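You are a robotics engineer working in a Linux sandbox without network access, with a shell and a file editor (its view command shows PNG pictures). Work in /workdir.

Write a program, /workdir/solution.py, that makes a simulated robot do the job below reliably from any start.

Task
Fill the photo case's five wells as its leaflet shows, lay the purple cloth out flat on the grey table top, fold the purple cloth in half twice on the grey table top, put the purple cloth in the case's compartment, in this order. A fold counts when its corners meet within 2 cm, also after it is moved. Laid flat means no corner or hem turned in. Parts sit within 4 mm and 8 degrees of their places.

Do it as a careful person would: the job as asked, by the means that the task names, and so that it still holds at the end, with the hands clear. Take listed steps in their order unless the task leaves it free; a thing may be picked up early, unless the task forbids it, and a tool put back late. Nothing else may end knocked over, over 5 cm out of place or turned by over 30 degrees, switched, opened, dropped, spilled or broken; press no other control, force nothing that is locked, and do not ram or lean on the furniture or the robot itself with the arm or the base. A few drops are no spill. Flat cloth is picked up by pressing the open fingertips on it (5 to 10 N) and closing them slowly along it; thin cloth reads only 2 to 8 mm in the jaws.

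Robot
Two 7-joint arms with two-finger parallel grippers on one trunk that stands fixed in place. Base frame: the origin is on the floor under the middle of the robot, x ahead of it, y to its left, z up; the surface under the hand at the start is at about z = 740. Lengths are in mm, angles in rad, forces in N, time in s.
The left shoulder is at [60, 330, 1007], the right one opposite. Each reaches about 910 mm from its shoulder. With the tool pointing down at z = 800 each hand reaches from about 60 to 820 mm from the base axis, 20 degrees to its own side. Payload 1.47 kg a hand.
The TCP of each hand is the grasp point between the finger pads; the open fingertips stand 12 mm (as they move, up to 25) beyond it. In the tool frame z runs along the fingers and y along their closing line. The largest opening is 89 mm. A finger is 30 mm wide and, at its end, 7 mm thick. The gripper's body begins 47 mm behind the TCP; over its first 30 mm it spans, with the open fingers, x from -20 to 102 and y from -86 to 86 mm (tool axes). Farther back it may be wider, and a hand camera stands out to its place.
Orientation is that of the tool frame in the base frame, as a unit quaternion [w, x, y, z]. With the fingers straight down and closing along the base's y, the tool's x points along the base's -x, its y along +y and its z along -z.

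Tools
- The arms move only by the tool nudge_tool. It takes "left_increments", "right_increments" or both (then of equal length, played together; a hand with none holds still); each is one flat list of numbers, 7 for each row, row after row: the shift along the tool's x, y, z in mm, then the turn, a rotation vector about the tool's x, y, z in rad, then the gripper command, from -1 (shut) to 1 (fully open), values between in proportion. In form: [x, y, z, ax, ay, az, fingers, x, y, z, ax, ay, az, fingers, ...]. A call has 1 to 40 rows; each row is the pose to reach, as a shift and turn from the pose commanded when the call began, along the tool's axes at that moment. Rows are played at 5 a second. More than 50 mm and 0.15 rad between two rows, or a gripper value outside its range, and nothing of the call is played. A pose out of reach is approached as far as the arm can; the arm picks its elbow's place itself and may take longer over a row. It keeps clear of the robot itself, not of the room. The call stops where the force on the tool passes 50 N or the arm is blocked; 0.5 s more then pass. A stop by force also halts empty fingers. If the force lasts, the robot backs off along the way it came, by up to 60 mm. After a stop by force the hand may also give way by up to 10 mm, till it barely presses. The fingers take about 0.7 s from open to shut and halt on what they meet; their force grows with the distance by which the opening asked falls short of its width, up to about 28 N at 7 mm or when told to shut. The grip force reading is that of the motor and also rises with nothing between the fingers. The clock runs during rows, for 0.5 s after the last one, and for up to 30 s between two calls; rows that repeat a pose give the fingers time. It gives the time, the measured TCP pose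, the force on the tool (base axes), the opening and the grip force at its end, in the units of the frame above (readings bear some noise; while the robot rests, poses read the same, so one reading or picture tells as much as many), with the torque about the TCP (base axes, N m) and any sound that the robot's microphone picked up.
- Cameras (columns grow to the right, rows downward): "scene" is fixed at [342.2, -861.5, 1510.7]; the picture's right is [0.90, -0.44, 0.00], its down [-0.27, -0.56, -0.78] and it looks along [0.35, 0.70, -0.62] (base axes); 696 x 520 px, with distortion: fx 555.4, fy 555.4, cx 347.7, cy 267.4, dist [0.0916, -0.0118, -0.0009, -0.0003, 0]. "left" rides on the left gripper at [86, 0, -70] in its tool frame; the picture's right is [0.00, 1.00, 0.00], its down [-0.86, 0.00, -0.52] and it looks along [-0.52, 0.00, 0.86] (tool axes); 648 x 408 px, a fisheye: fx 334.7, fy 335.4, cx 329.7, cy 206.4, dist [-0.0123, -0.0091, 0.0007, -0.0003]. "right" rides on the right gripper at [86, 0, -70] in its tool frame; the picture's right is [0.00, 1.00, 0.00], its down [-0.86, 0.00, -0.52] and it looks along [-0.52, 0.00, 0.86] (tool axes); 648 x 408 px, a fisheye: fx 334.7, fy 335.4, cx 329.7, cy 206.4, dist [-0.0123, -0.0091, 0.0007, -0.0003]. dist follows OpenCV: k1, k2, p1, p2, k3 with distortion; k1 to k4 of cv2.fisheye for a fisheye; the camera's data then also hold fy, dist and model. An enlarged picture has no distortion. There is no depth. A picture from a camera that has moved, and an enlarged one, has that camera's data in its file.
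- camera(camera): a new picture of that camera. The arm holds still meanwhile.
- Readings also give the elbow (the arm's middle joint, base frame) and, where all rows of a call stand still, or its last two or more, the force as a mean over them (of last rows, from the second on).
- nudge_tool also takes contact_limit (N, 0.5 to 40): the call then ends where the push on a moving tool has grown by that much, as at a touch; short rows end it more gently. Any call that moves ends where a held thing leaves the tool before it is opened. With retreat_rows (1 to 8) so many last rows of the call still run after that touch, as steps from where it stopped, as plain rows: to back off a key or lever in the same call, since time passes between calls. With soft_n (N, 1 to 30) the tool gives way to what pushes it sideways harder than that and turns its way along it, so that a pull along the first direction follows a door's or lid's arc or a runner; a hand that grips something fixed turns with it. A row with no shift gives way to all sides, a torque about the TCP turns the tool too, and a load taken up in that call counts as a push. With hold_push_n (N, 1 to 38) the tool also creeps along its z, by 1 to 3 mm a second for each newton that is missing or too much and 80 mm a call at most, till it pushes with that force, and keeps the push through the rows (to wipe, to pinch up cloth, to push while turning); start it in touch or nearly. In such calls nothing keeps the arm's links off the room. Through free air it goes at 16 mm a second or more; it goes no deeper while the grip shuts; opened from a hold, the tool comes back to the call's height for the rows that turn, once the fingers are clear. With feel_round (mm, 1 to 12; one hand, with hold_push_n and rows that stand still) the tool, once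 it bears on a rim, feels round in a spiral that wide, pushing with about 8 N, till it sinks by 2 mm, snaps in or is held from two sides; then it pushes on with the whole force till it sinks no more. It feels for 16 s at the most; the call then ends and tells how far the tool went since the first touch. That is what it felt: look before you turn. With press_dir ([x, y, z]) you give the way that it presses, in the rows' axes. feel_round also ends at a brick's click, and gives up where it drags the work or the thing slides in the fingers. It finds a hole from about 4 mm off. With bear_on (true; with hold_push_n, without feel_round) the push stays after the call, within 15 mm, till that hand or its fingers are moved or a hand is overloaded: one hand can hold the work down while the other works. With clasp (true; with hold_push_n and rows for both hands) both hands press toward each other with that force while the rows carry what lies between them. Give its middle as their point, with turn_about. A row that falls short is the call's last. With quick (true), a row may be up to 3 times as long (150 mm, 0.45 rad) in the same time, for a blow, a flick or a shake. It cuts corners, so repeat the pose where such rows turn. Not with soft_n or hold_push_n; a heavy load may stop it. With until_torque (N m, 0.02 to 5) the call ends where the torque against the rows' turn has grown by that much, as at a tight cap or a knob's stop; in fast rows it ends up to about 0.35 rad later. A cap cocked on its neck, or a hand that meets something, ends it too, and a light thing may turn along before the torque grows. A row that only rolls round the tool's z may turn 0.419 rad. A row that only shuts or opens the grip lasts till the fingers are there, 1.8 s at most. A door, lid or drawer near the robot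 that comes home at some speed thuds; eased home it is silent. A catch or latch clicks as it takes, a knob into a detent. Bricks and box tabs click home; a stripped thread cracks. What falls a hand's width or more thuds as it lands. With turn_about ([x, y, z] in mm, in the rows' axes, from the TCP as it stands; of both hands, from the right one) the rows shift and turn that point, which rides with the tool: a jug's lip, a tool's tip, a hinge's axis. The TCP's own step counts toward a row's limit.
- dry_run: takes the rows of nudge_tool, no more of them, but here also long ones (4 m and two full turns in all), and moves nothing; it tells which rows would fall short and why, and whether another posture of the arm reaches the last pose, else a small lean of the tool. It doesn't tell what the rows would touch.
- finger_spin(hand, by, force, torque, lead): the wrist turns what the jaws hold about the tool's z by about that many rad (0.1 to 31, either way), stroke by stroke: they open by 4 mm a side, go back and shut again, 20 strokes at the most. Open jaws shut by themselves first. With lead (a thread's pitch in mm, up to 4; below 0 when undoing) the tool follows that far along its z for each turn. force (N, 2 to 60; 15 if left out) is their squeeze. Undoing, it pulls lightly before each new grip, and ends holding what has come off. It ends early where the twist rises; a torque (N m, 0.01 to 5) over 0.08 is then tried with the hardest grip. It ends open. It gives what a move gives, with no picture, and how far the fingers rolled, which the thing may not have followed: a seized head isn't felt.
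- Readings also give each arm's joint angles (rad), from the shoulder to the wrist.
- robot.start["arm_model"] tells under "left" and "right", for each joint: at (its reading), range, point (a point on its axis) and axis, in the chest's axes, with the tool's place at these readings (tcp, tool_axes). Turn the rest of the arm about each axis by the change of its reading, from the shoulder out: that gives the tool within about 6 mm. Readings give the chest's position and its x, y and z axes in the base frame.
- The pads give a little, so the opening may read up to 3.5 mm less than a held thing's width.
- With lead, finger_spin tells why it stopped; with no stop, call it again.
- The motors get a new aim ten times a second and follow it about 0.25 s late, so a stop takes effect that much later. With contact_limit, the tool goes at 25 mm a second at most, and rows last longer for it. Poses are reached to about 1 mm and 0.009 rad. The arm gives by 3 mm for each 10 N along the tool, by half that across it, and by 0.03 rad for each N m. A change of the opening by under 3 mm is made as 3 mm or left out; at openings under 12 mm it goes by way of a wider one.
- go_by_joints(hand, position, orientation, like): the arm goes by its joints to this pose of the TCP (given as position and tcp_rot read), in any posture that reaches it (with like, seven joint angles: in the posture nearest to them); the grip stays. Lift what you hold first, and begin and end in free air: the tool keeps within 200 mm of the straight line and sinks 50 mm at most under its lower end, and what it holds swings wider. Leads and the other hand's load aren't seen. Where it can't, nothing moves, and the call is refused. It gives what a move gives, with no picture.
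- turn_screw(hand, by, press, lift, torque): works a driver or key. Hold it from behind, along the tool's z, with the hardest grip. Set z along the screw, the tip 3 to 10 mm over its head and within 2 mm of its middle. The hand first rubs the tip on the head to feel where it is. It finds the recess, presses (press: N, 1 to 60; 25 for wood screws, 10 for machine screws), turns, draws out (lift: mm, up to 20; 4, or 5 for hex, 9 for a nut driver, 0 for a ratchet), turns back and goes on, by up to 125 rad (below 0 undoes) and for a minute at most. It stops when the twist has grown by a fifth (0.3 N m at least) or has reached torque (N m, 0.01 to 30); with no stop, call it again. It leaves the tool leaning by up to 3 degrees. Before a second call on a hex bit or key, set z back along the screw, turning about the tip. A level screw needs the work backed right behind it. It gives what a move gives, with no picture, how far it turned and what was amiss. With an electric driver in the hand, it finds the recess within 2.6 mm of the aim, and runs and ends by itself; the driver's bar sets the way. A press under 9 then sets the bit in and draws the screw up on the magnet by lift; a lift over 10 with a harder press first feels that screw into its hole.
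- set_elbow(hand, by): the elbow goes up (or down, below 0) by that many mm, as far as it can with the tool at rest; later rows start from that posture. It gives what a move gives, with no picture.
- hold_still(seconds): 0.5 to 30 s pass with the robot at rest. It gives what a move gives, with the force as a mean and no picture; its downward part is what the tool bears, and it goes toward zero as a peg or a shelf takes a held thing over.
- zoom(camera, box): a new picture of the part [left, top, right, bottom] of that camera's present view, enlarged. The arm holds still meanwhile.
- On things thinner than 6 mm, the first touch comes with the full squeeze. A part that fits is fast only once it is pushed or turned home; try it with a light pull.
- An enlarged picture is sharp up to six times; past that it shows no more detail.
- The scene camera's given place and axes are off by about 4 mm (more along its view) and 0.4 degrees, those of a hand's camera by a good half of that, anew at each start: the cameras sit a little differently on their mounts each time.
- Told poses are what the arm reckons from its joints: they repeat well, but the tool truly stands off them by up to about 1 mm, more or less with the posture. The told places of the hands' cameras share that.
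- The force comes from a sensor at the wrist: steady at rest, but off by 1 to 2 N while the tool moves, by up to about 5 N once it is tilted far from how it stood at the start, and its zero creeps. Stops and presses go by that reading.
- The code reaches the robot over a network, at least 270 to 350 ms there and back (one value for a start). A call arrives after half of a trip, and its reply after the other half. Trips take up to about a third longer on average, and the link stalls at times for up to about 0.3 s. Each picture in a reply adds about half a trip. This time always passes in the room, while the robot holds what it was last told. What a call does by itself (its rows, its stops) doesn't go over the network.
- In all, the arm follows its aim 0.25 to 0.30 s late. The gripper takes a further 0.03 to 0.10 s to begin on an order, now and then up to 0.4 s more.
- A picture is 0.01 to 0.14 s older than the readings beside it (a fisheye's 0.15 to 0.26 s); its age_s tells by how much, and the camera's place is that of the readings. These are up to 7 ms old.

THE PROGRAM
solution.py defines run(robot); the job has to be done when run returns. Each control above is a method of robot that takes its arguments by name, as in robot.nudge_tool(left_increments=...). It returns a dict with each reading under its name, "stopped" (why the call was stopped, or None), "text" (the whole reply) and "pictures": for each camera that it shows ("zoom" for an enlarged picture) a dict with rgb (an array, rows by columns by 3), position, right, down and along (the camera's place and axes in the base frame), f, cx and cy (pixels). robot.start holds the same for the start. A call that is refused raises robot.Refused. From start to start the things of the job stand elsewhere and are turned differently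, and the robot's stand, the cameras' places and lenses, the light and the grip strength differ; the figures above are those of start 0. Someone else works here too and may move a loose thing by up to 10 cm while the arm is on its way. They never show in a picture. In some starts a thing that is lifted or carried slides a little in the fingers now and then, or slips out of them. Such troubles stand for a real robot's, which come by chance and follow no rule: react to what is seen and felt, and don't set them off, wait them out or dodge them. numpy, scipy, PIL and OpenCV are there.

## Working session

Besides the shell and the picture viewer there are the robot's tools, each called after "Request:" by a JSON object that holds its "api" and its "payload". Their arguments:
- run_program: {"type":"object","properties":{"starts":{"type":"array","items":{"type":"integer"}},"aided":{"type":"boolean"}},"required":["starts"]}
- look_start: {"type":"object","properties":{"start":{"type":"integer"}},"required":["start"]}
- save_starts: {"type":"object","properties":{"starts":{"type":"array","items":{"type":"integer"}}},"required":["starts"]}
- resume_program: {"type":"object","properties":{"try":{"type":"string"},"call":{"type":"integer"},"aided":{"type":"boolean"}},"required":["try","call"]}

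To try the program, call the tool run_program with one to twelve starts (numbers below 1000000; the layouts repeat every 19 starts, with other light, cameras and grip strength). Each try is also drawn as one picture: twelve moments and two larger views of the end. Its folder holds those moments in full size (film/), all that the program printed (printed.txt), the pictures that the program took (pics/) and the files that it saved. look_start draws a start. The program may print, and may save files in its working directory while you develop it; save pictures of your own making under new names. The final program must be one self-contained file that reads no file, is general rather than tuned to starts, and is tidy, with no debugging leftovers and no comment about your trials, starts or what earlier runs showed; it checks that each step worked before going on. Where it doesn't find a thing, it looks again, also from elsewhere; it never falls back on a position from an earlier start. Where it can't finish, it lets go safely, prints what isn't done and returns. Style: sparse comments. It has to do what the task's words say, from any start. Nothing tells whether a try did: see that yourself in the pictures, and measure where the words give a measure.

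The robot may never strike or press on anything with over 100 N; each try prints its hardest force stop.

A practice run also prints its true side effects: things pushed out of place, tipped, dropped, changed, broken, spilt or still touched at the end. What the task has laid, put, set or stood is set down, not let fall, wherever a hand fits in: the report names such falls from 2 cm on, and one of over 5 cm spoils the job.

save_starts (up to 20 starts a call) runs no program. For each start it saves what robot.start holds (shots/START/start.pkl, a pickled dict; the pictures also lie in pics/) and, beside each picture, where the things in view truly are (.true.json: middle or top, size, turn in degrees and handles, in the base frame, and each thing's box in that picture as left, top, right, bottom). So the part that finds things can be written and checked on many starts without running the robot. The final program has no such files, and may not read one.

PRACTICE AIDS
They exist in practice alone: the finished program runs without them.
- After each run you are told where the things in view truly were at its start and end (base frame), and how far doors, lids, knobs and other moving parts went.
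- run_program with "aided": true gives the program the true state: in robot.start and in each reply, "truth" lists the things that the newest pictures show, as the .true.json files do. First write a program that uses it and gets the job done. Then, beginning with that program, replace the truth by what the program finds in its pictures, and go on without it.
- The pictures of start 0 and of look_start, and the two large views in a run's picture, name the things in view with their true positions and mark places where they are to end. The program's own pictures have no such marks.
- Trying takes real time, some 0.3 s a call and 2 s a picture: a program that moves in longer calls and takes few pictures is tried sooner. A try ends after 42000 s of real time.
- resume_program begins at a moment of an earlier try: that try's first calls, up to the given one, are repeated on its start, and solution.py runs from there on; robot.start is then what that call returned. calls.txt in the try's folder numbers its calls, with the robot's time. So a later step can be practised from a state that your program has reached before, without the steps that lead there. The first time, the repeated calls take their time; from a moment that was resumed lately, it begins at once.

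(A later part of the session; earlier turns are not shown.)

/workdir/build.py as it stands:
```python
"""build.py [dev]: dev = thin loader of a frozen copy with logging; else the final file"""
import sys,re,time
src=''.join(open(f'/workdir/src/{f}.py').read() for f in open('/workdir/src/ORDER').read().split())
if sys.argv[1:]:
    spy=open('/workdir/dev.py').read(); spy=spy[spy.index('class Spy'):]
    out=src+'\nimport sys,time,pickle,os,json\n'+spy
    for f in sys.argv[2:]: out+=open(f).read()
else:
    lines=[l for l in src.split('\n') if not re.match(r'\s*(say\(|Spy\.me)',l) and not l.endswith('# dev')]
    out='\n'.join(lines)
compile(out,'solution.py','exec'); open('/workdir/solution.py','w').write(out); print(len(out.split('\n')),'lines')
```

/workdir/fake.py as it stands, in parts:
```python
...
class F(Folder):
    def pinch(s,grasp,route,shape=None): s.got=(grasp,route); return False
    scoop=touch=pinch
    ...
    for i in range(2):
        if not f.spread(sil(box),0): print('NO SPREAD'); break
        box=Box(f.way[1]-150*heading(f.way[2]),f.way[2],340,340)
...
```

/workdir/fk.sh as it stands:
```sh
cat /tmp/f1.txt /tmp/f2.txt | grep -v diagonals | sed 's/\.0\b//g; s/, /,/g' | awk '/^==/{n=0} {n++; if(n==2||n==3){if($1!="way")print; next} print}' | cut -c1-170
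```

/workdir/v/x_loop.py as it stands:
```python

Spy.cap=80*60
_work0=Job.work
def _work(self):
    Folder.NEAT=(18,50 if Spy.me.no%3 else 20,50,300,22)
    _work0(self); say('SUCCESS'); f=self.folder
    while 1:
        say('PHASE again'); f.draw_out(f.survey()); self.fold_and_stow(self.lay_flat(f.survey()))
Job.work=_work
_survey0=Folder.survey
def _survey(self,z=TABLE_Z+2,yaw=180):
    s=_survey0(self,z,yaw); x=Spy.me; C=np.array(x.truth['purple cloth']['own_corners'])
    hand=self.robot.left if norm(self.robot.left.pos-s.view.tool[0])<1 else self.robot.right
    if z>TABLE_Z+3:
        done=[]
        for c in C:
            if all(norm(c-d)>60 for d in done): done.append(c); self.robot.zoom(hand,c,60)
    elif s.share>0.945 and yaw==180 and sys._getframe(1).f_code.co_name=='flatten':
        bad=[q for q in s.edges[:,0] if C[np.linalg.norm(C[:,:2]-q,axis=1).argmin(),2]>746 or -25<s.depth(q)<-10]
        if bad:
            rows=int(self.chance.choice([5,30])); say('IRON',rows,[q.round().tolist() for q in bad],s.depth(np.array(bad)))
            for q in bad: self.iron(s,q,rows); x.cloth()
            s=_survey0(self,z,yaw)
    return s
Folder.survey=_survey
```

```bash
cd /workdir && nproc && sed -i 's/def pinch(s,grasp,route,shape=None):/def pinch(s,grasp,route,shape=None,closing=0):/; s/f.spread(sil(box),0)/f.spread(sil(box),0,i>0)/' fake.py && python3 build.py dev v/x_loop.py && (python3 fake.py 0 1 2 3 4 5 6 7 8 > /tmp/f1.txt 2>&1 & python3 fake.py 9 10 11 12 13 14 15 16 17 18 > /tmp/f2.txt 2>&1; wait) && bash fk.sh | cut -c1-150
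```

```text
2
2150 lines
== layout 0 comp [ 617. -127.] 6
  neat False
  way 0.5 [('r',[651,64],-105),('l',[712,295],-105)] -15 -> [665,140] 330 [[0,0,0,0,0,0,0],[0,0,0,0,0,0,0]]
  neat True
  way 1.4 [('r',[461,86],-120),('l',[609,344],-120)] -30 -> [545,165] 345 [[0,0,0,0,2,20,40],[0,0,0,0,2,20,30]]
  way 4.8 [('l',[538,167],-195),('r',[417,199],-195)] -105 -> [560,80] 285 [[10,10,10,10,10,11,19,19],[20,20,20,20,20,16,24,40]]
  stow 0 right -75 [[565,61,767],[621,-69,827],[626,-214,781]] [40,40,40,40,40,40,40,40,40,40,40]
  24.3s
== layout 1 comp [ 627. -297.] -8
  neat False
  way 0.4 [('r',[636,-0],-90),('l',[636,239],-90)] 0 -> [695,60] 345 [[0,0,0,0,0,0,0],[0,0,0,0,0,0,0]]
  neat True
  way 1.7 [('r',[512,-45],75),('l',[589,242],75)] -15 -> [620,75] 0 [[0,0,0,0,2,20,20],[0,0,0,0,2,20,20]]
  way 4.3 [('l',[488,75],360),('r',[612,75],180)] 270 -> [575,-75] 285 [[20,10,10,10,11,19,35],[0,10,10,10,12,36,40]]
  stow 0.3 right -75 [[580,-94,767],[658,-229,828],[615,-383,781]] [40,40,40,40,40,40,40,40,40,40,40]
  24.5s
== layout 2 comp [ 535. -250.] 9
  neat False
  way 0.2 [('r',[591,45],-90),('l',[591,284],-90)] 0 -> [665,110] 345 [[0,0,0,0,0,0,0],[0,0,0,0,0,0,0]]
  neat True
  way 0.9 [('r',[482,5],75),('l',[559,292],75)] -15 -> [560,75] 0 [[0,0,0,0,2,20,30],[0,0,0,0,2,20,40]]
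  way 2.8 [('l',[428,75],360),('r',[552,75],180)] 270 -> [485,-40] 285 [[10,10,10,10,6,24,34],[10,10,10,10,19,34,36]]
  stow 0 right -75 [[490,-59,767],[532,-194,827],[549,-336,781]] [40,40,40,40,40,40,40,40,40,40,40]
  26.4s
== layout 3 comp [503. -14.] 64
NO SPREAD
NO SQUARE
NO FOLD1
== layout 4 comp [ 576. -157.] -3
  neat False
  way 0.1 [('r',[621,34],-105),('l',[682,265],-105)] -15 -> [665,120] 345 [[0,0,0,0,0,0,0],[0,0,0,0,0,0,0]]
  neat True
  way 0.9 [('r',[482,15],75),('l',[559,302],-105)] -15 -> [530,155] 345 [[0,0,10,10,12,20,40],[0,0,0,0,2,20,40]]
  way 4.7 [('l',[523,157],-195),('r',[402,189],-195)] -105 -> [515,65] 285 [[10,10,10,10,10,6,19,19],[20,20,20,20,20,23,24,40]]
  stow 0.2 right -75 [[520,46,767],[597,-88,828],[571,-244,781]] [40,40,40,40,40,40,40,40,40,40,40]
  30.8s
== layout 5 comp [372. -53.] 100
  neat False
  way 1.3 [('r',[681,79],-105),('l',[742,310],75)] -15 -> [650,200] 345 [[10,10,10,10,10,10,0],[0,0,0,0,0,0,0]]
  neat True
  way 1.6 [('l',[649,200],-195),('r',[362,277],-195)] -105 -> [425,130] 285 [[0,0,0,0,0,2,20,40],[0,20,10,10,10,12,20,40]]
  way 4.8 [('r',[423,137],-75),('l',[391,258],-75)] 15 -> [350,160] 285 [[0,0,0,0,10,20,20,19,30,40],[20,20,20,20,20,10,10,11,19,34]]
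  stow 1.8 left -75 [[354,144,769],[361,1,826],[375,-133,788]] [32,40,40,40,40,40,40,40,40,36,35]
  33.7s
== layout 6 comp [ 568. -209.] -14
  neat False
  way 0.1 [('r',[636,-6],-105),('l',[697,225],-105)] -15 -> [620,75] 330 [[0,0,0,0,0,0,0],[0,0,0,0,0,0,0]]
  neat True
  way 1 [('r',[416,21],-120),('l',[564,279],-120)] -30 -> [530,140] 345 [[0,0,0,0,2,20,40],[0,0,0,0,2,20,40]]
  way 5.2 [('l',[523,142],-195),('r',[402,174],-195)] -105 -> [515,30] 285 [[10,10,10,10,10,6,19,24],[20,20,20,20,20,23,24,34]]
  stow 0.5 right -75 [[520,11,767],[608,-132,829],[547,-293,781]] [40,40,40,40,40,40,40,40,40,40,40]
  25.8s
== layout 7 comp [485. -70.] 44
  neat False
  way 1.7 [('r',[396,119],-180),('l',[634,119],-180)] -90 -> [650,215] 345 [[0,0,0,0,0,0,0,0,0,0],[0,10,10,10,10,10,10,10,10,0]]
  neat True
  way 1.9 [('l',[649,215],-195),('r',[362,292],-195)] -105 -> [455,125] 300 [[0,0,0,0,0,2,20,40],[0,20,10,10,10,12,20,40]]
  way 4.3 [('r',[451,131],120),('l',[389,240],-60)] 30 -> [380,120] 300 [[0,0,0,10,32,58,58,44,40,40],[0,0,0,0,0,0,0,2,20,40]]
  stow 0.2 right -60 [[388,106,769],[431,-37,827],[546,-132,781]] [32,40,40,40,40,40,40,40,40,40,40]
  29.7s
== layout 8 comp [ 507. -162.] 179
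  neat False
  way 0.3 [('r',[622,21],-120),('l',[741,228],-120)] -30 -> [665,105] 330 [[0,0,0,0,0,0,0],[0,0,0,0,0,0,0]]
  neat True
  way 1 [('r',[461,51],-120),('l',[609,309],-120)] -30 -> [545,145] 345 [[0,0,0,0,2,20,40],[0,0,0,0,2,20,30]]
  way 3.9 [('l',[538,147],-195),('r',[417,179],-195)] -105 -> [455,55] 285 [[10,10,10,10,10,6,24,34],[20,20,20,20,20,23,41,40]]
  stow 0.1 right -75 [[460,36,767],[524,-98,827],[505,-249,781]] [40,40,40,40,40,40,40,40,40,40,40]
  27.4s
== layout 9 comp [ 479. -286.] 16
  neat False
  way 0.3 [('r',[623,-16],105),('l',[562,214],105)] 15 -> [635,120] 15 [[0,0,0,0,0,0,0],[0,0,0,0,0,0,0]]
  neat True
  way 0.7 [('r',[529,-62],105),('l',[452,225],-75)] 15 -> [470,35] 15 [[0,0,0,0,2,20,40],[0,0,10,10,12,20,40]]
  way 2.4 [('l',[342,1],15),('r',[463,33],-165)] -75 -> [410,-40] 285 [[10,10,10,10,6,24,34],[10,10,10,10,16,24,40]]
  stow 0 right -75 [[415,-59,767],[459,-213,829],[502,-370,781]] [40,40,40,40,40,40,40,40,40,40,40]
  25.4s
== layout 10 comp [588. -97.] 93
  neat False
  way 2.5 [('l',[394,329],90),('r',[394,91],270)] -180 -> [305,185] 180 [[0,0,10,10,10,0,0],[0,10,32,32,20,10,0]]
  neat True
  way 1.4 [('r',[307,185],180),('l',[603,184],180)] 270 -> [440,65] 270 [[0,0,10,10,12,32,32],[0,0,0,0,2,20,40]]
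  way 3.9 [('r',[440,73],90),('l',[440,197],-90)] 0 -> [515,115] 300 [[0,0,10,32,45,45,43,41,36],[0,0,0,0,0,0,2,20,40]]
  stow 4.4 left -60 [[525,99,767],[593,-22,836],[583,-168,791]] [40,40,36,34,24,19,19,19,19,21,21]
  29.1s
== layout 11 comp [ 544. -153.] 22
  neat False
  way 0.6 [('r',[400,-22],-165),('l',[631,39],-165)] -75 -> [665,150] 345 [[0,0,0,0,0,0,0,0,0],[0,0,0,0,0,0,0,0,0]]
  neat True
  way 0.8 [('r',[482,45],75),('l',[559,332],-105)] -15 -> [515,150] 345 [[0,0,10,10,12,20,40],[0,0,0,0,2,20,40]]
  way 3.7 [('l',[508,152],-195),('r',[387,184],-195)] -105 -> [455,50] 285 [[10,10,10,10,10,6,24,34],[20,20,20,20,20,23,41,40]]
  stow 0 right -75 [[460,31,767],[520,-100,827],[577,-234,781]] [40,40,40,40,40,40,40,40,40,40,40]
  33.0s
== layout 12 comp [ 633. -222.] 3
  neat False
  way 0.2 [('r',[400,-77],-165),('l',[631,-16],-165)] -75 -> [605,45] 315 [[0,0,0,0,0,0,0,0],[0,0,0,0,0,0,0,0]]
  neat True
  way 1.8 [('r',[604,46],135),('l',[394,256],-45)] 45 -> [515,145] 30 [[0,0,0,0,2,20,8],[0,0,10,10,12,20,40]]
  way 3.9 [('r',[400,79],-150),('l',[509,141],-150)] -60 -> [575,-5] 285 [[0,0,10,10,11,34,41],[20,20,20,20,17,8,8]]
  stow 0.1 right -75 [[580,-24,767],[642,-158,827],[638,-309,781]] [40,40,40,40,40,40,40,40,40,40,40]
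  30.6s
== layout 13 comp [ 493. -184.] -4
  neat False
  way 0.1 [('r',[547,6],-120),('l',[666,213],-120)] -30 -> [605,85] 330 [[0,0,0,0,0,0,0],[0,0,0,0,0,0,0]]
  neat True
  way 0.8 [('r',[401,31],-120),('l',[549,289],-120)] -30 -> [515,150] 345 [[0,0,0,0,2,20,40],[0,0,0,0,2,20,40]]
  way 4 [('l',[508,152],-195),('r',[387,184],-195)] -105 -> [440,45] 285 [[10,10,10,10,10,6,24,34],[20,20,20,20,20,23,41,40]]
  stow 0.2 right -75 [[445,26,767],[514,-114,828],[487,-271,781]] [40,40,40,40,40,40,40,40,40,40,40]
  32.9s
== layout 14 comp [ 472. -239.] -1
  neat False
  way 0.6 [('l',[461,333],225),('r',[292,164],225)] -225 -> [395,325] 105 [[0,0,0,10,10,10,10,0],[0,0,0,0,0,0,0,0]]
  neat True
  way 1.2 [('r',[472,37],105),('l',[395,324],105)] 15 -> [545,95] 0 [[0,0,0,0,2,20,20],[0,0,0,0,2,20,40]]
  way 2.2 [('l',[413,95],360),('r',[537,95],180)] 270 -> [455,-25] 270 [[10,10,10,10,6,24,36],[0,0,10,10,21,36,41]]
  stow 0 right -90 [[455,-44,767],[478,-184,826],[470,-326,781]] [40,40,40,40,40,40,40,40,40,40,40]
  34.9s
== layout 15 comp [ 410. -112.] 163
  neat False
  way 0.1 [('r',[621,34],-105),('l',[682,265],-105)] -15 -> [665,115] 345 [[0,0,0,0,0,0,0],[0,0,0,0,0,0,0]]
  neat True
  way 0.8 [('r',[482,10],-105),('l',[559,297],-105)] -15 -> [500,185] 345 [[0,0,0,0,2,20,40],[0,0,0,0,2,20,40]]
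  way 4.6 [('l',[493,187],-195),('r',[372,219],-15)] -105 -> [410,105] 270 [[10,10,10,10,11,24,34],[20,20,20,20,16,20,20]]
  stow 0.2 right -90 [[410,89,769],[446,-57,827],[385,-195,781]] [32,40,40,40,40,40,40,40,40,40,40]
  28.2s
== layout 16 comp [561. -71.] 84
  neat False
  way 1.5 [('r',[411,99],-180),('l',[649,99],-180)] -90 -> [650,205] 345 [[0,0,0,0,0,0,0,0,0,0],[0,10,10,10,10,10,10,10,10,0]]
  neat True
  way 1.7 [('r',[467,100],-105),('l',[544,387],75)] -15 -> [500,195] 330 [[0,0,0,0,2,20,40],[0,0,0,0,2,20,40]]
  way 5.7 [('l',[494,199],-210),('r',[385,261],-210)] -120 -> [500,150] 285 [[10,20,10,10,10,6,19,34],[20,20,20,20,20,23,24,40]]
  stow 2.9 left -75 [[504,134,769],[581,3,834],[546,-146,789]] [32,40,40,41,32,24,24,19,19,19,19]
  28.5s
== layout 17 comp [612. -88.] 12
  neat False
  way 1.2 [('r',[621,109],-105),('l',[682,340],75)] -15 -> [650,195] 345 [[10,10,10,10,10,10,0],[0,0,0,0,0,0,0]]
  neat True
  way 1.1 [('r',[467,90],-105),('l',[544,377],75)] -15 -> [500,190] 345 [[0,0,0,0,2,20,40],[0,0,0,0,2,20,40]]
  way 4.5 [('l',[493,192],-195),('r',[372,224],-195)] -105 -> [500,110] 300 [[10,10,10,10,10,16,24,34],[20,20,20,20,20,11,19,40]]
  stow 0.2 right -60 [[510,94,767],[614,-18,828],[630,-173,781]] [40,40,40,40,40,40,40,40,40,40,40]
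  26.9s
== layout 18 comp [ 615. -196.] 9
  neat False
  way 1.6 [('r',[696,9],-105),('l',[757,240],75)] -15 -> [710,100] 345 [[10,10,10,10,10,10,0],[0,0,0,0,0,0,0]]
  neat True
  way 1.5 [('r',[527,-5],75),('l',[604,282],75)] -15 -> [605,115] 0 [[0,0,0,0,2,20,20],[0,0,0,0,2,20,30]]
  way 4 [('r',[473,115],180),('l',[597,115],180)] 270 -> [530,50] 285 [[10,10,10,10,11,24,41],[20,20,20,20,17,19,24]]
  stow 0.1 right -75 [[535,31,767],[609,-117,829],[629,-282,781]] [40,40,40,40,40,40,40,40,40,40,40]
  25.3s
```

```bash
cd /workdir && cat src/room.py src/parts.py
```

```text
# ---------------------------------------------------------------- what stands where

WELL_PLAY = 1.0


class Room:
    def __init__(self, robot):
        self.robot = robot
        self.table = self.case = self.board = self.leaflet = self.heap = None
        self.cloth = self.overview = None
        self.wells, self.parts = {}, {}
        self.sightings, self.false_leads = [], []

    def survey(self):
        robot, left, right = self.robot, self.robot.left, self.robot.right
        for x, y in ((480, -230), (420, -160), (550, -300)):
            robot.follow({left: [(*left.vantage(at([x, y + 490], TABLE_Z), 590, 90, -18), MAX_OPENING)],
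                          right: [(*right.vantage(at([x, y], TABLE_Z), 590, 270, -26, 26), MAX_OPENING)]})
            views = [robot.look(left), robot.look(right)]
            for hand, view in zip((left, right), views):
                hand.cast = view.cast = colour_cast(view)
            self.table = find_table(*views)
            if self.take_in(views) and self.heap:
                return
        raise GiveUp("the case or the cloth was not found")

    def take_in(self, views):
        case, heap = find_case(views[-1], self.table), find_heap(views, self.table)
        if heap is not None:
            self.cloth, self.heap = heap.mean(0), Prism(heap, TABLE_Z + 55)
        if case is not None:
            self.case, self.board, self.overview = case, find_board(views[-1], self.table), views[-1]
            known = [thing for thing in (self.case, self.board, self.heap) if thing]
            self.leaflet = find_leaflet(views[-1], self.table, known) or self.leaflet
            say("  room", self.table.centre, case.centre, case.yaw, self.cloth)
        return case is not None

    def look_for_case(self):
        robot, hand = self.robot, self.robot.right
        for yaw in (270, 180, 90):
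            target = at(np.minimum(self.case.centre, [550, -180]), TABLE_Z)
            robot.travel(hand, *hand.vantage(target, 560, yaw, -24, 24))
            if self.take_in([robot.look(hand)]):
                return
        raise GiveUp("the case was not found")

    def check_case(self, view):
        """Look for the case anew unless the picture shows it where it was."""
        case = find_case(view, self.table)
        if case is None or np.abs(case.corners() - self.case.corners()).max() > 15:
            self.robot.rearrange({})
            self.look_for_case()

    def compartment(self):
        return Box(self.case.point(COMPARTMENT_AT), self.case.yaw, *COMPARTMENT_SIZE)

    def foam(self):
        return Box(self.case.point(FOAM_AT), self.case.yaw, *FOAM_SIZE)

    def well_view(self, yaw, distance=290, along=0):
        hand, target = self.robot.right, at(self.case.point(np.add(FOAM_AT, [0, along])), CASE_TOP)
        yaw += bearing(target - hand.shoulder)
        self.robot.travel(hand, *hand.vantage(target, distance, yaw, -12 if distance > 250 else 0, 20))
        return self.robot.zoom(hand, target, 0.42 * distance)

    def measure_wells(self, first_yaw):
        """Find the wells, give each its part by width, and learn how the right camera sits."""
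        kinds = sorted(KINDS, key=lambda kind: -kind.radius)
        views = [self.well_view(first_yaw)]
        wells = find_wells(views[0], self.foam())
        if wells is None or np.abs(wells[:, 2] - [kind.radius + WELL_PLAY for kind in kinds]).max() > 2:
            return False
        wells[:, 2] = [kind.radius + WELL_PLAY for kind in kinds]
        views += [self.well_view(*pose) for pose in ((-70, 180, -50), (-160,), (-250,), (-250, 180, 50))]
        mount, places, seen = calibrate(views, wells)
        say("  calibrated", mount, seen * 100)
        if seen > 0.8:
            self.robot.right.mount = mount
            self.overview.remount(mount)
            self.case = find_case(self.overview, self.table) or self.case
            self.wells = dict(zip(kinds, self.case.local(places)))
        return seen > 0.8

    def well(self, kind):
        return self.case.point(self.wells[kind])

    def ground(self, xy):
        if self.case.gap(xy) < 0:
            return CASE_FLOOR if self.compartment().gap(xy) < 0 else CASE_TOP
        return BOARD_TOP if self.board and self.board.gap(xy) < 0 else TABLE_Z

    def look_for_parts(self, kinds, attempt):
        """Note roughly where those parts are; each attempt looks from another place."""
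        robot, hand = self.robot, self.robot.right
        corner = self.table.centre - self.table.half
        shift, yaw = (((240, 220), 270), ((240, 260), 180), ((200, 180), 90), ((300, 420), 270))[attempt % 4]
        robot.travel(hand, *hand.vantage(at(corner + shift, TABLE_Z), 480, yaw, -15, 20), MAX_OPENING)
        robot.untangle(hand)
        view = robot.look(hand)
        self.parts = {kind: part for kind, part in self.parts.items() if kind not in kinds}

        def allowed(grid):
            free = (self.table.gap(grid) < (15 if attempt < 2 else 90)) & (grid[..., 0] < corner[0] + 450)
            free &= np.linalg.norm(grid - hand.shoulder[:2], axis=-1) < 730
            if self.leaflet:
                free &= self.leaflet.gap(grid) > 20
            return free & (self.case.gap(grid) > 0) if attempt == 0 else free

        self.sightings = [part for part in spot_parts(view, kinds, allowed, self.ground) if part.score > 0.12]
        self.parts.update({kind: leads[0] for kind in kinds if (leads := self.leads(kind))})
        for kind in kinds: say("  spotted", kind.name, [(p.centre[:2].round().tolist(), round(p.score * 100)) for p in self.leads(kind)])  # dev

    def leads(self, kind):
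        """The sightings of that kind, the most promising first."""
        def promise(part):
            def here(others):
                return [other for other in others if norm((other.centre - part.centre)[:2]) < 24]

            rival = any(other.score > part.score for other in here(self.sightings))
            refuted = sum(other.kind is kind for other in here(self.false_leads))
            return part.score - 0.15 * rival - 0.25 * refuted - 0.3 * (self.foam().gap(part.centre) < 10)

        return sorted((part for part in self.sightings if part.kind is kind), key=promise, reverse=True)

    def furniture(self):
        return [thing for thing in (self.case, self.board, self.leaflet) if thing]

    def obstacles(self):
        case = self.case
        walls = [Box(case.point(middle), case.yaw, *size, CASE_TOP) for middle, size in CASE_BLOCKS]
        neighbour = Box(self.table.centre - [0, TABLE_SIZE[1] + 10], 0, *TABLE_SIZE, TABLE_Z + 70)
        stand = [Box(hand.shoulder, 0, 150, 150, hand.shoulder[2] + 80) for hand in self.robot.hands]
        return walls + self.furniture()[1:] + stand + [neighbour, Box([0, 0], 0, 380, 940, TABLE_Z + 20)]

    def clearance(self, hand, position, rot, opening, skip=None):
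        """How far the gripper and the wrist stay from what stands on the table, and from its top but for the fingertips."""
        things = self.obstacles() + [part for kind, part in self.parts.items() if kind is not skip]
        local = gripper_points(round(opening))
        points = np.vstack([position + local @ rot.T, hand.shoulder + Posture(hand, position, rot).wrist])
        height = points[:, 2] - TABLE_Z + np.r_[np.where(local[:, 2] > -20, 12, 0), 0]
        gaps = np.min([height] + [thing.distance(points) for thing in things], axis=0)
        return float(min(gaps[:-1].min(), gaps[-1] - 75))


# ---------------------------------------------------------------- filling the wells

CARRY_Z = TABLE_Z + 86
SURE = 0.5


class Packer:
    def __init__(self, robot, room):
        self.robot, self.room, self.hand = robot, room, robot.right

    # ---- looking

    def inspect(self, kind, guess, ground, reach=30):
        """Fit the part in two close pictures from different sides."""
        robot, hand, views = self.robot, self.hand, []
        away, first = bearing(guess - hand.shoulder), hand.twist()
        for yaw in (first, first + (70 if first < 180 else -70)):
            robot.travel(hand, *hand.vantage(guess, 200, away + yaw), MAX_OPENING)
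            views.append(robot.zoom(hand, guess, reach + 40))
        part = locate_part(views, kind, guess, reach, ground)
        say("  inspect", kind.name, part.centre, part.tilt, part.score * 100, Spy.me.truth.get(kind.name, {}).get("centre"))
        return part if part.score > SURE else None

    def find(self, kind, waiting, first_look):
        room = self.room
        leads = [room.parts[kind]] if kind in room.parts else []
        for attempt in range(first_look, first_look + 6):
            for lead in leads:
                part = self.inspect(kind, lead.centre, room.ground(lead.centre))
                if part:
                    room.parts[kind] = part
                    return part
                room.false_leads.append(lead)
            room.look_for_parts(waiting, attempt)
            leads = room.leads(kind)[:2]
        raise GiveUp(f"the {kind.name} was not found")

    def in_hand(self, expected):
        """The held part in the tool's axes as the camera sees it, or None if it is gone."""
        hand, kind = self.hand, expected.kind
        if hand.width < 2 * kind.radius - 9:
            return None
        view = self.robot.zoom(hand, hand.pos + hand.rot @ expected.centre, 48)
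        best = None
        for drop, swing in sorted(product((0, 7, 14), (0, -12, 12, -25, 25)), key=lambda slide: slide[0] + abs(slide[1])):
            guess = expected.moved(0, turn([0, 1, 0], swing)).moved(hand.pos - drop * UP, hand.rot)
            part = refine_part([view], guess, (4, 2.5, 1.5, 1), (4, 4, 4, 5, 5))
            best = part if best is None or part.score > best.score else best
            if best.score > 0.6:
                break
        held = best.moved(-hand.rot.T @ hand.pos, hand.rot.T)
        say("  held", held.centre - expected.centre, angle_between(held.axis, expected.axis), held.score * 100)
        return held if held.score > 0.35 else expected

    def unseated(self, kinds):
        """Those of the kinds that are not seen in their wells, neither in two pictures of all wells nor from close by."""
        room, first = self.room, self.hand.twist()
        views = [room.well_view(yaw) for yaw in (first, first + (90 if first < 180 else -90))]

        def seat(kind):
            return Part(kind, at(room.well(kind), CASE_TOP - WELL_DEPTH + kind.height / 2), UP)

        def is_home(part, play):
            if part is None or part.score < 0.35:
                return False
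            offset = part.centre - seat(part.kind).centre
            say("  seated?", part.kind.name, offset, part.tilt, part.score * 100)
            return norm(offset[:2]) < play and abs(offset[2]) < 4 and part.tilt < 8

        missing = [kind for kind in kinds
                   if not is_home(refine_part(views, seat(kind), (6, 4, 2.5, 1.5), (20, 20, 20, 0.3, 0.3), WELL_DEPTH + 2), 6)]
        if missing:
            room.look_for_case()
        missing = [kind for kind in missing if not is_home(self.inspect(kind, seat(kind).centre, CASE_TOP - WELL_DEPTH, 14), 12)]
        room.parts.update({kind: seat(kind) for kind in kinds})
        for kind in missing:
            del room.parts[kind]
        return missing

    # ---- planning

    def pose_for(self, held, foot, yaw):
        """The tool's pose that holds the part upright on that foot."""
        rot = tool_axes(yaw)
        rot = turn(np.cross(rot @ held.axis, UP), angle_between(rot @ held.axis, UP)) @ rot
        return foot - rot @ held.foot, rot

    def best_pose(self, poses, opening, skip):
        """Of (cost, position, axes), the reachable one with the best mix of cost, clearance and short turn."""
        hand, ranked = self.hand, []
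        for cost, position, rot in poses:
            if hand.reaches(position, rot) and hand.reaches(position + 85 * UP, rot):
                room = min(self.room.clearance(hand, position + rise * UP, rot, opening, skip) for rise in (0, 25))
                cost += abs(Posture(hand, position, rot).roll - hand.roll) - 2 * min(room, 12) - 10 * min(room, 1.5)
                ranked.append((cost, position, rot, room))
        return min(ranked, key=lambda pose: pose[0], default=None)

    def plan_grasp(self, part):
        kind, reach = part.kind, tip_length(2 * part.kind.radius)
        seat = at(self.room.well(kind), CASE_TOP - WELL_DEPTH)
        plans = []
        for margin in (18, 9):
            poses = []
            if part.tilt < 12:
                for pitch in (0, -15, -30):
                    rots = [tool_axes(yaw, pitch) for yaw in range(0, 360, 15)]
                    tips = part.foot + part.axis * (WELL_DEPTH + 3 - pitch / 4)
                    if any(self.hand.reaches(tips - part.foot + seat - reach * rot[:, 2], rot, 0.01) for rot in rots):
                        poses += [(-pitch / 2, tips - reach * rot[:, 2], rot) for rot in rots]
            else:
                for pitch, height, depth in product((44, 33, 22, 11, 0, -11), (21, 26, 31), (0, 3, 6, 9)):
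                    rot, slant = tool_axes(bearing(-part.axis), pitch), part.tilt - pitch
                    cost = max(slant - 45, 0) / 3 + 3 * max(slant - 69, 0) + abs(height - kind.height / 2) / 3 - 2.2 * depth
                    poses.append((cost, part.foot + height * part.axis + (depth - reach) * rot[:, 2], rot))
            best = self.best_pose(poses, 2 * kind.radius + margin, kind)
            if best:
                plans.append((*best, 2 * kind.radius + margin))
                if best[3] > 2.5:
                    break
        return min(plans, key=lambda plan: plan[0])[1:] if plans else None

    def free_spots(self):
        room, shoulder = self.room, self.hand.shoulder[:2]
        spots = lattice(*FIELD, 25).reshape(-1, 2)
        gaps = [-room.table.gap(spots) - 15] + [thing.gap(spots) for thing in (room.case, room.board, room.heap) if thing]
        gaps += [np.linalg.norm(spots - part.centre[:2], axis=1) - 40 for part in room.parts.values()]
        gaps = np.min(gaps + ([room.leaflet.gap(spots) - 40] if room.leaflet else []), axis=0)
        reach = np.linalg.norm(spots - shoulder, axis=1)
        good = (gaps > 32) & (reach > 250) & (reach < 670)
        return spots[good][np.argsort(np.abs(reach - 500)[good] / 8 - np.minimum(gaps[good], 70))]

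    # ---- moving

    def pick(self, part):
        """Grip the part and lift it; gives it in the tool's axes, or None."""
        robot, hand, kind = self.robot, self.hand, part.kind
        plan = self.plan_grasp(part)
        if plan is None:
            raise GiveUp(f"the {kind.name} cannot be gripped where it is")
        position, rot, _, opening = plan
        say("  grasp", position, bearing(rot[:, 1]) - 90, angle_between(rot[:, 2], -UP), plan[2], opening)
        del self.room.parts[kind]
        robot.travel(hand, position + UP * (kind.height - 5), rot, opening)
        touched = not robot.move(hand, position, speed=25, contact_limit=5)
        if norm(hand.pos - position) < 5:
            if touched:
                robot.move(hand, hand.pos + 1.5 * UP, settle=0)
            seen = refine_part([robot.zoom(hand, part.centre, 48)], part, (3, 1.5, 1), (3, 3, 3, 3, 3))
            say("  at grip", seen.centre - part.centre, seen.score * 100)
            if seen.score > 0.3:
                robot.grip([hand], 2 * kind.radius - 10, rows=3, settle=2)
                if abs(hand.width - 2 * kind.radius) < 5:
                    held = part.moved(-hand.rot.T @ hand.pos, hand.rot.T)
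                    robot.move(hand, at(hand.pos, hand.pos[2] + CARRY_Z - part.foot[2] + kind.radius * norm(part.axis[:2])), speed=150)
                    return Part(kind, held.centre * [1, 0, 1], held.axis * [1, 0, 1])
                robot.grip([hand], opening)
        robot.move(hand, hand.pos + 70 * UP, speed=150)
        return None

    def let_go(self, kind, back):
        self.robot.grip([self.hand], 2 * kind.radius + 10, rows=3, settle=2)
        self.robot.move(self.hand, self.hand.pos + back, speed=120, settle=0)

    def stand_up(self, held):
        """Set a toppled part on its foot on a free spot of the table."""
        robot, hand, kind = self.robot, self.hand, held.kind
        best = None
        for spot in self.free_spots()[:40]:
            foot = at(spot, TABLE_Z)
            pose = self.best_pose([(0, *self.pose_for(held, foot + 6 * UP, yaw)) for yaw in range(0, 360, 20)], 2 * kind.radius + 10, kind)
            if pose and (best is None or pose[3] > best[1][3]):
                best = (foot, pose)
                if pose[3] > 7:
                    break
        if best is None:
            raise GiveUp(f"there is no room to stand the {kind.name} up")
        foot, (_, position, rot, _) = best
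        say("  stand at", foot, bearing(rot[:, 1]) - 90, angle_between(rot[:, 2], -UP), best[1][3])
        robot.travel(hand, position + 110 * UP, rot, floor=TABLE_Z + 170)
        robot.untangle(hand)
        robot.move(hand, position + 40 * UP, rot, speed=25, contact_limit=8)
        held = self.in_hand(held)
        if held:
            position, rot = self.pose_for(held, foot, hand.yaw())
            robot.move(hand, position + 20 * UP, rot)
            robot.move(hand, position - 6 * UP, speed=15, contact_limit=2.5)
            self.let_go(kind, 25 * UP - 60 * hand.rot[:, 2])
            robot.move(hand, hand.pos + 120 * UP, settle=0)
            self.room.parts[kind] = Part(kind, foot + UP * kind.height / 2, UP)

    def insert(self, held):
        """Put the held part in its well; False if it was lost on the way."""
        robot, hand, room, kind = self.robot, self.hand, self.room, held.kind
        for _ in range(5):
            seat = at(room.well(kind), CASE_TOP - WELL_DEPTH)
            pose = self.best_pose([(0, *self.pose_for(held, seat + 10 * UP, yaw)) for yaw in range(0, 360, 15)], 2 * kind.radius + 10, kind)
            if pose is None:
                break
            yaw = bearing(pose[2][:, 1]) - 90
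            position, rot = self.pose_for(held, at(seat[:2] + (kind.radius - 4) * heading(yaw), CARRY_Z), yaw)
            robot.travel(hand, position, rot, floor=position[2])
            held = self.in_hand(held)
            if held is None:
                return False
            xy = refine_well(robot.zoom(hand, at(seat, CASE_TOP), kind.radius + 18), seat[:2], kind.radius + WELL_PLAY)
            if xy is None:
                room.look_for_case()
                continue
            say("  well", xy - seat[:2])
            room.wells[kind] = room.case.local(xy)
            position, rot = self.pose_for(held, at(xy, seat[2]), yaw)
            robot.move(hand, position + (WELL_DEPTH + 12) * UP, rot, speed=120)
            robot.move(hand, position - 4 * UP, rot, speed=15, contact_limit=3)
            say("  depth", hand.pos[2] - position[2])
            if hand.width > kind.radius and WELL_DEPTH - 4 < hand.pos[2] - position[2] < WELL_DEPTH + 3:
                robot.grip([hand], hand.opening, settle=3, hold_push_n=6, feel_round=3)
            if hand.width < kind.radius or hand.pos[2] - position[2] < 6:
                self.let_go(kind, 60 * UP)
                return True
            robot.move(hand, hand.pos + 40 * UP, speed=100)
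        self.stand_up(held)
        return False

    def pack(self, kind, waiting, first_look):
        for attempt in range(6):
            held = self.pick(self.find(kind, waiting, min(first_look + attempt, 1)))
            if held and angle_between(held.axis, -UP) > 35:
                self.stand_up(held)
            elif held and self.insert(held):
                return
        raise GiveUp(f"the {kind.name} could not be put in its well")

    def fill(self, waiting):
        for count in range(10):
            if not waiting:
                return
            kind, *later = waiting
            self.pack(kind, waiting, count + len(waiting) != len(KINDS))
            waiting = self.unseated([other for other in KINDS if other not in later]) + later
        raise GiveUp("the parts do not stay in their wells")

    def make_room(self):
        """Slide the case aside a little if the cloth would not fit between it and the table's left edge."""
        robot, hand, room, case = self.robot, self.hand, self.room, self.room.case

        def spare(box):
            return room.table.corners()[:, 1].max() - box.corners()[:, 1].max() - CLOTH_SIDE

        places = [Box(case.centre - [0, shift], case.yaw + swing, *CASE_SIZE) for shift in (10, 25, 40) for swing in range(-20, 21, 5)]
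        places = [box for box in places if all(thing.gap(box.outline()).min() > 10 for thing in room.furniture()[1:])]
        pose = self.best_pose([(0, at(case.point([along, 106 * side]), CASE_FLOOR + 5 + tip_length(0)), tool_axes(case.yaw + flip))
                               for along, side, flip in product((-20, 10), (1, -1), (0, 180))], 36, None)
        if spare(case) > 18 or not places or pose is None or pose[3] < 2:
            return
        goal, (_, position, rot, _) = max(places, key=spare), pose
        say("  make room", spare(case), spare(goal), goal.centre, goal.yaw)
        robot.travel(hand, position + 30 * UP, rot, 36)
        if robot.move(hand, position, speed=25, contact_limit=5):
            robot.grip([hand], 0, rows=4, settle=2)
            robot.move(hand, at(goal.point(case.local(position)), position[2]), turn(UP, goal.yaw - case.yaw) @ rot, speed=20, contact_limit=20)
            robot.grip([hand], 36, rows=2)
        robot.move(hand, hand.pos + 70 * UP, speed=150)
        room.look_for_case()
```

```bash
cd /workdir && ls runs | tail -5 && tail -25 solution.py | head -8
```

```text
042_start59
043_start59
044_start65
045_start13
046_start13

Spy.cap=80*60
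_work0=Job.work
def _work(self):
    Folder.NEAT=(18,50 if Spy.me.no%3 else 20,50,300,22)
    _work0(self); say('SUCCESS'); f=self.folder
    while 1:
        say('PHASE again'); f.draw_out(f.survey()); self.fold_and_stow(self.lay_flat(f.survey()))
```

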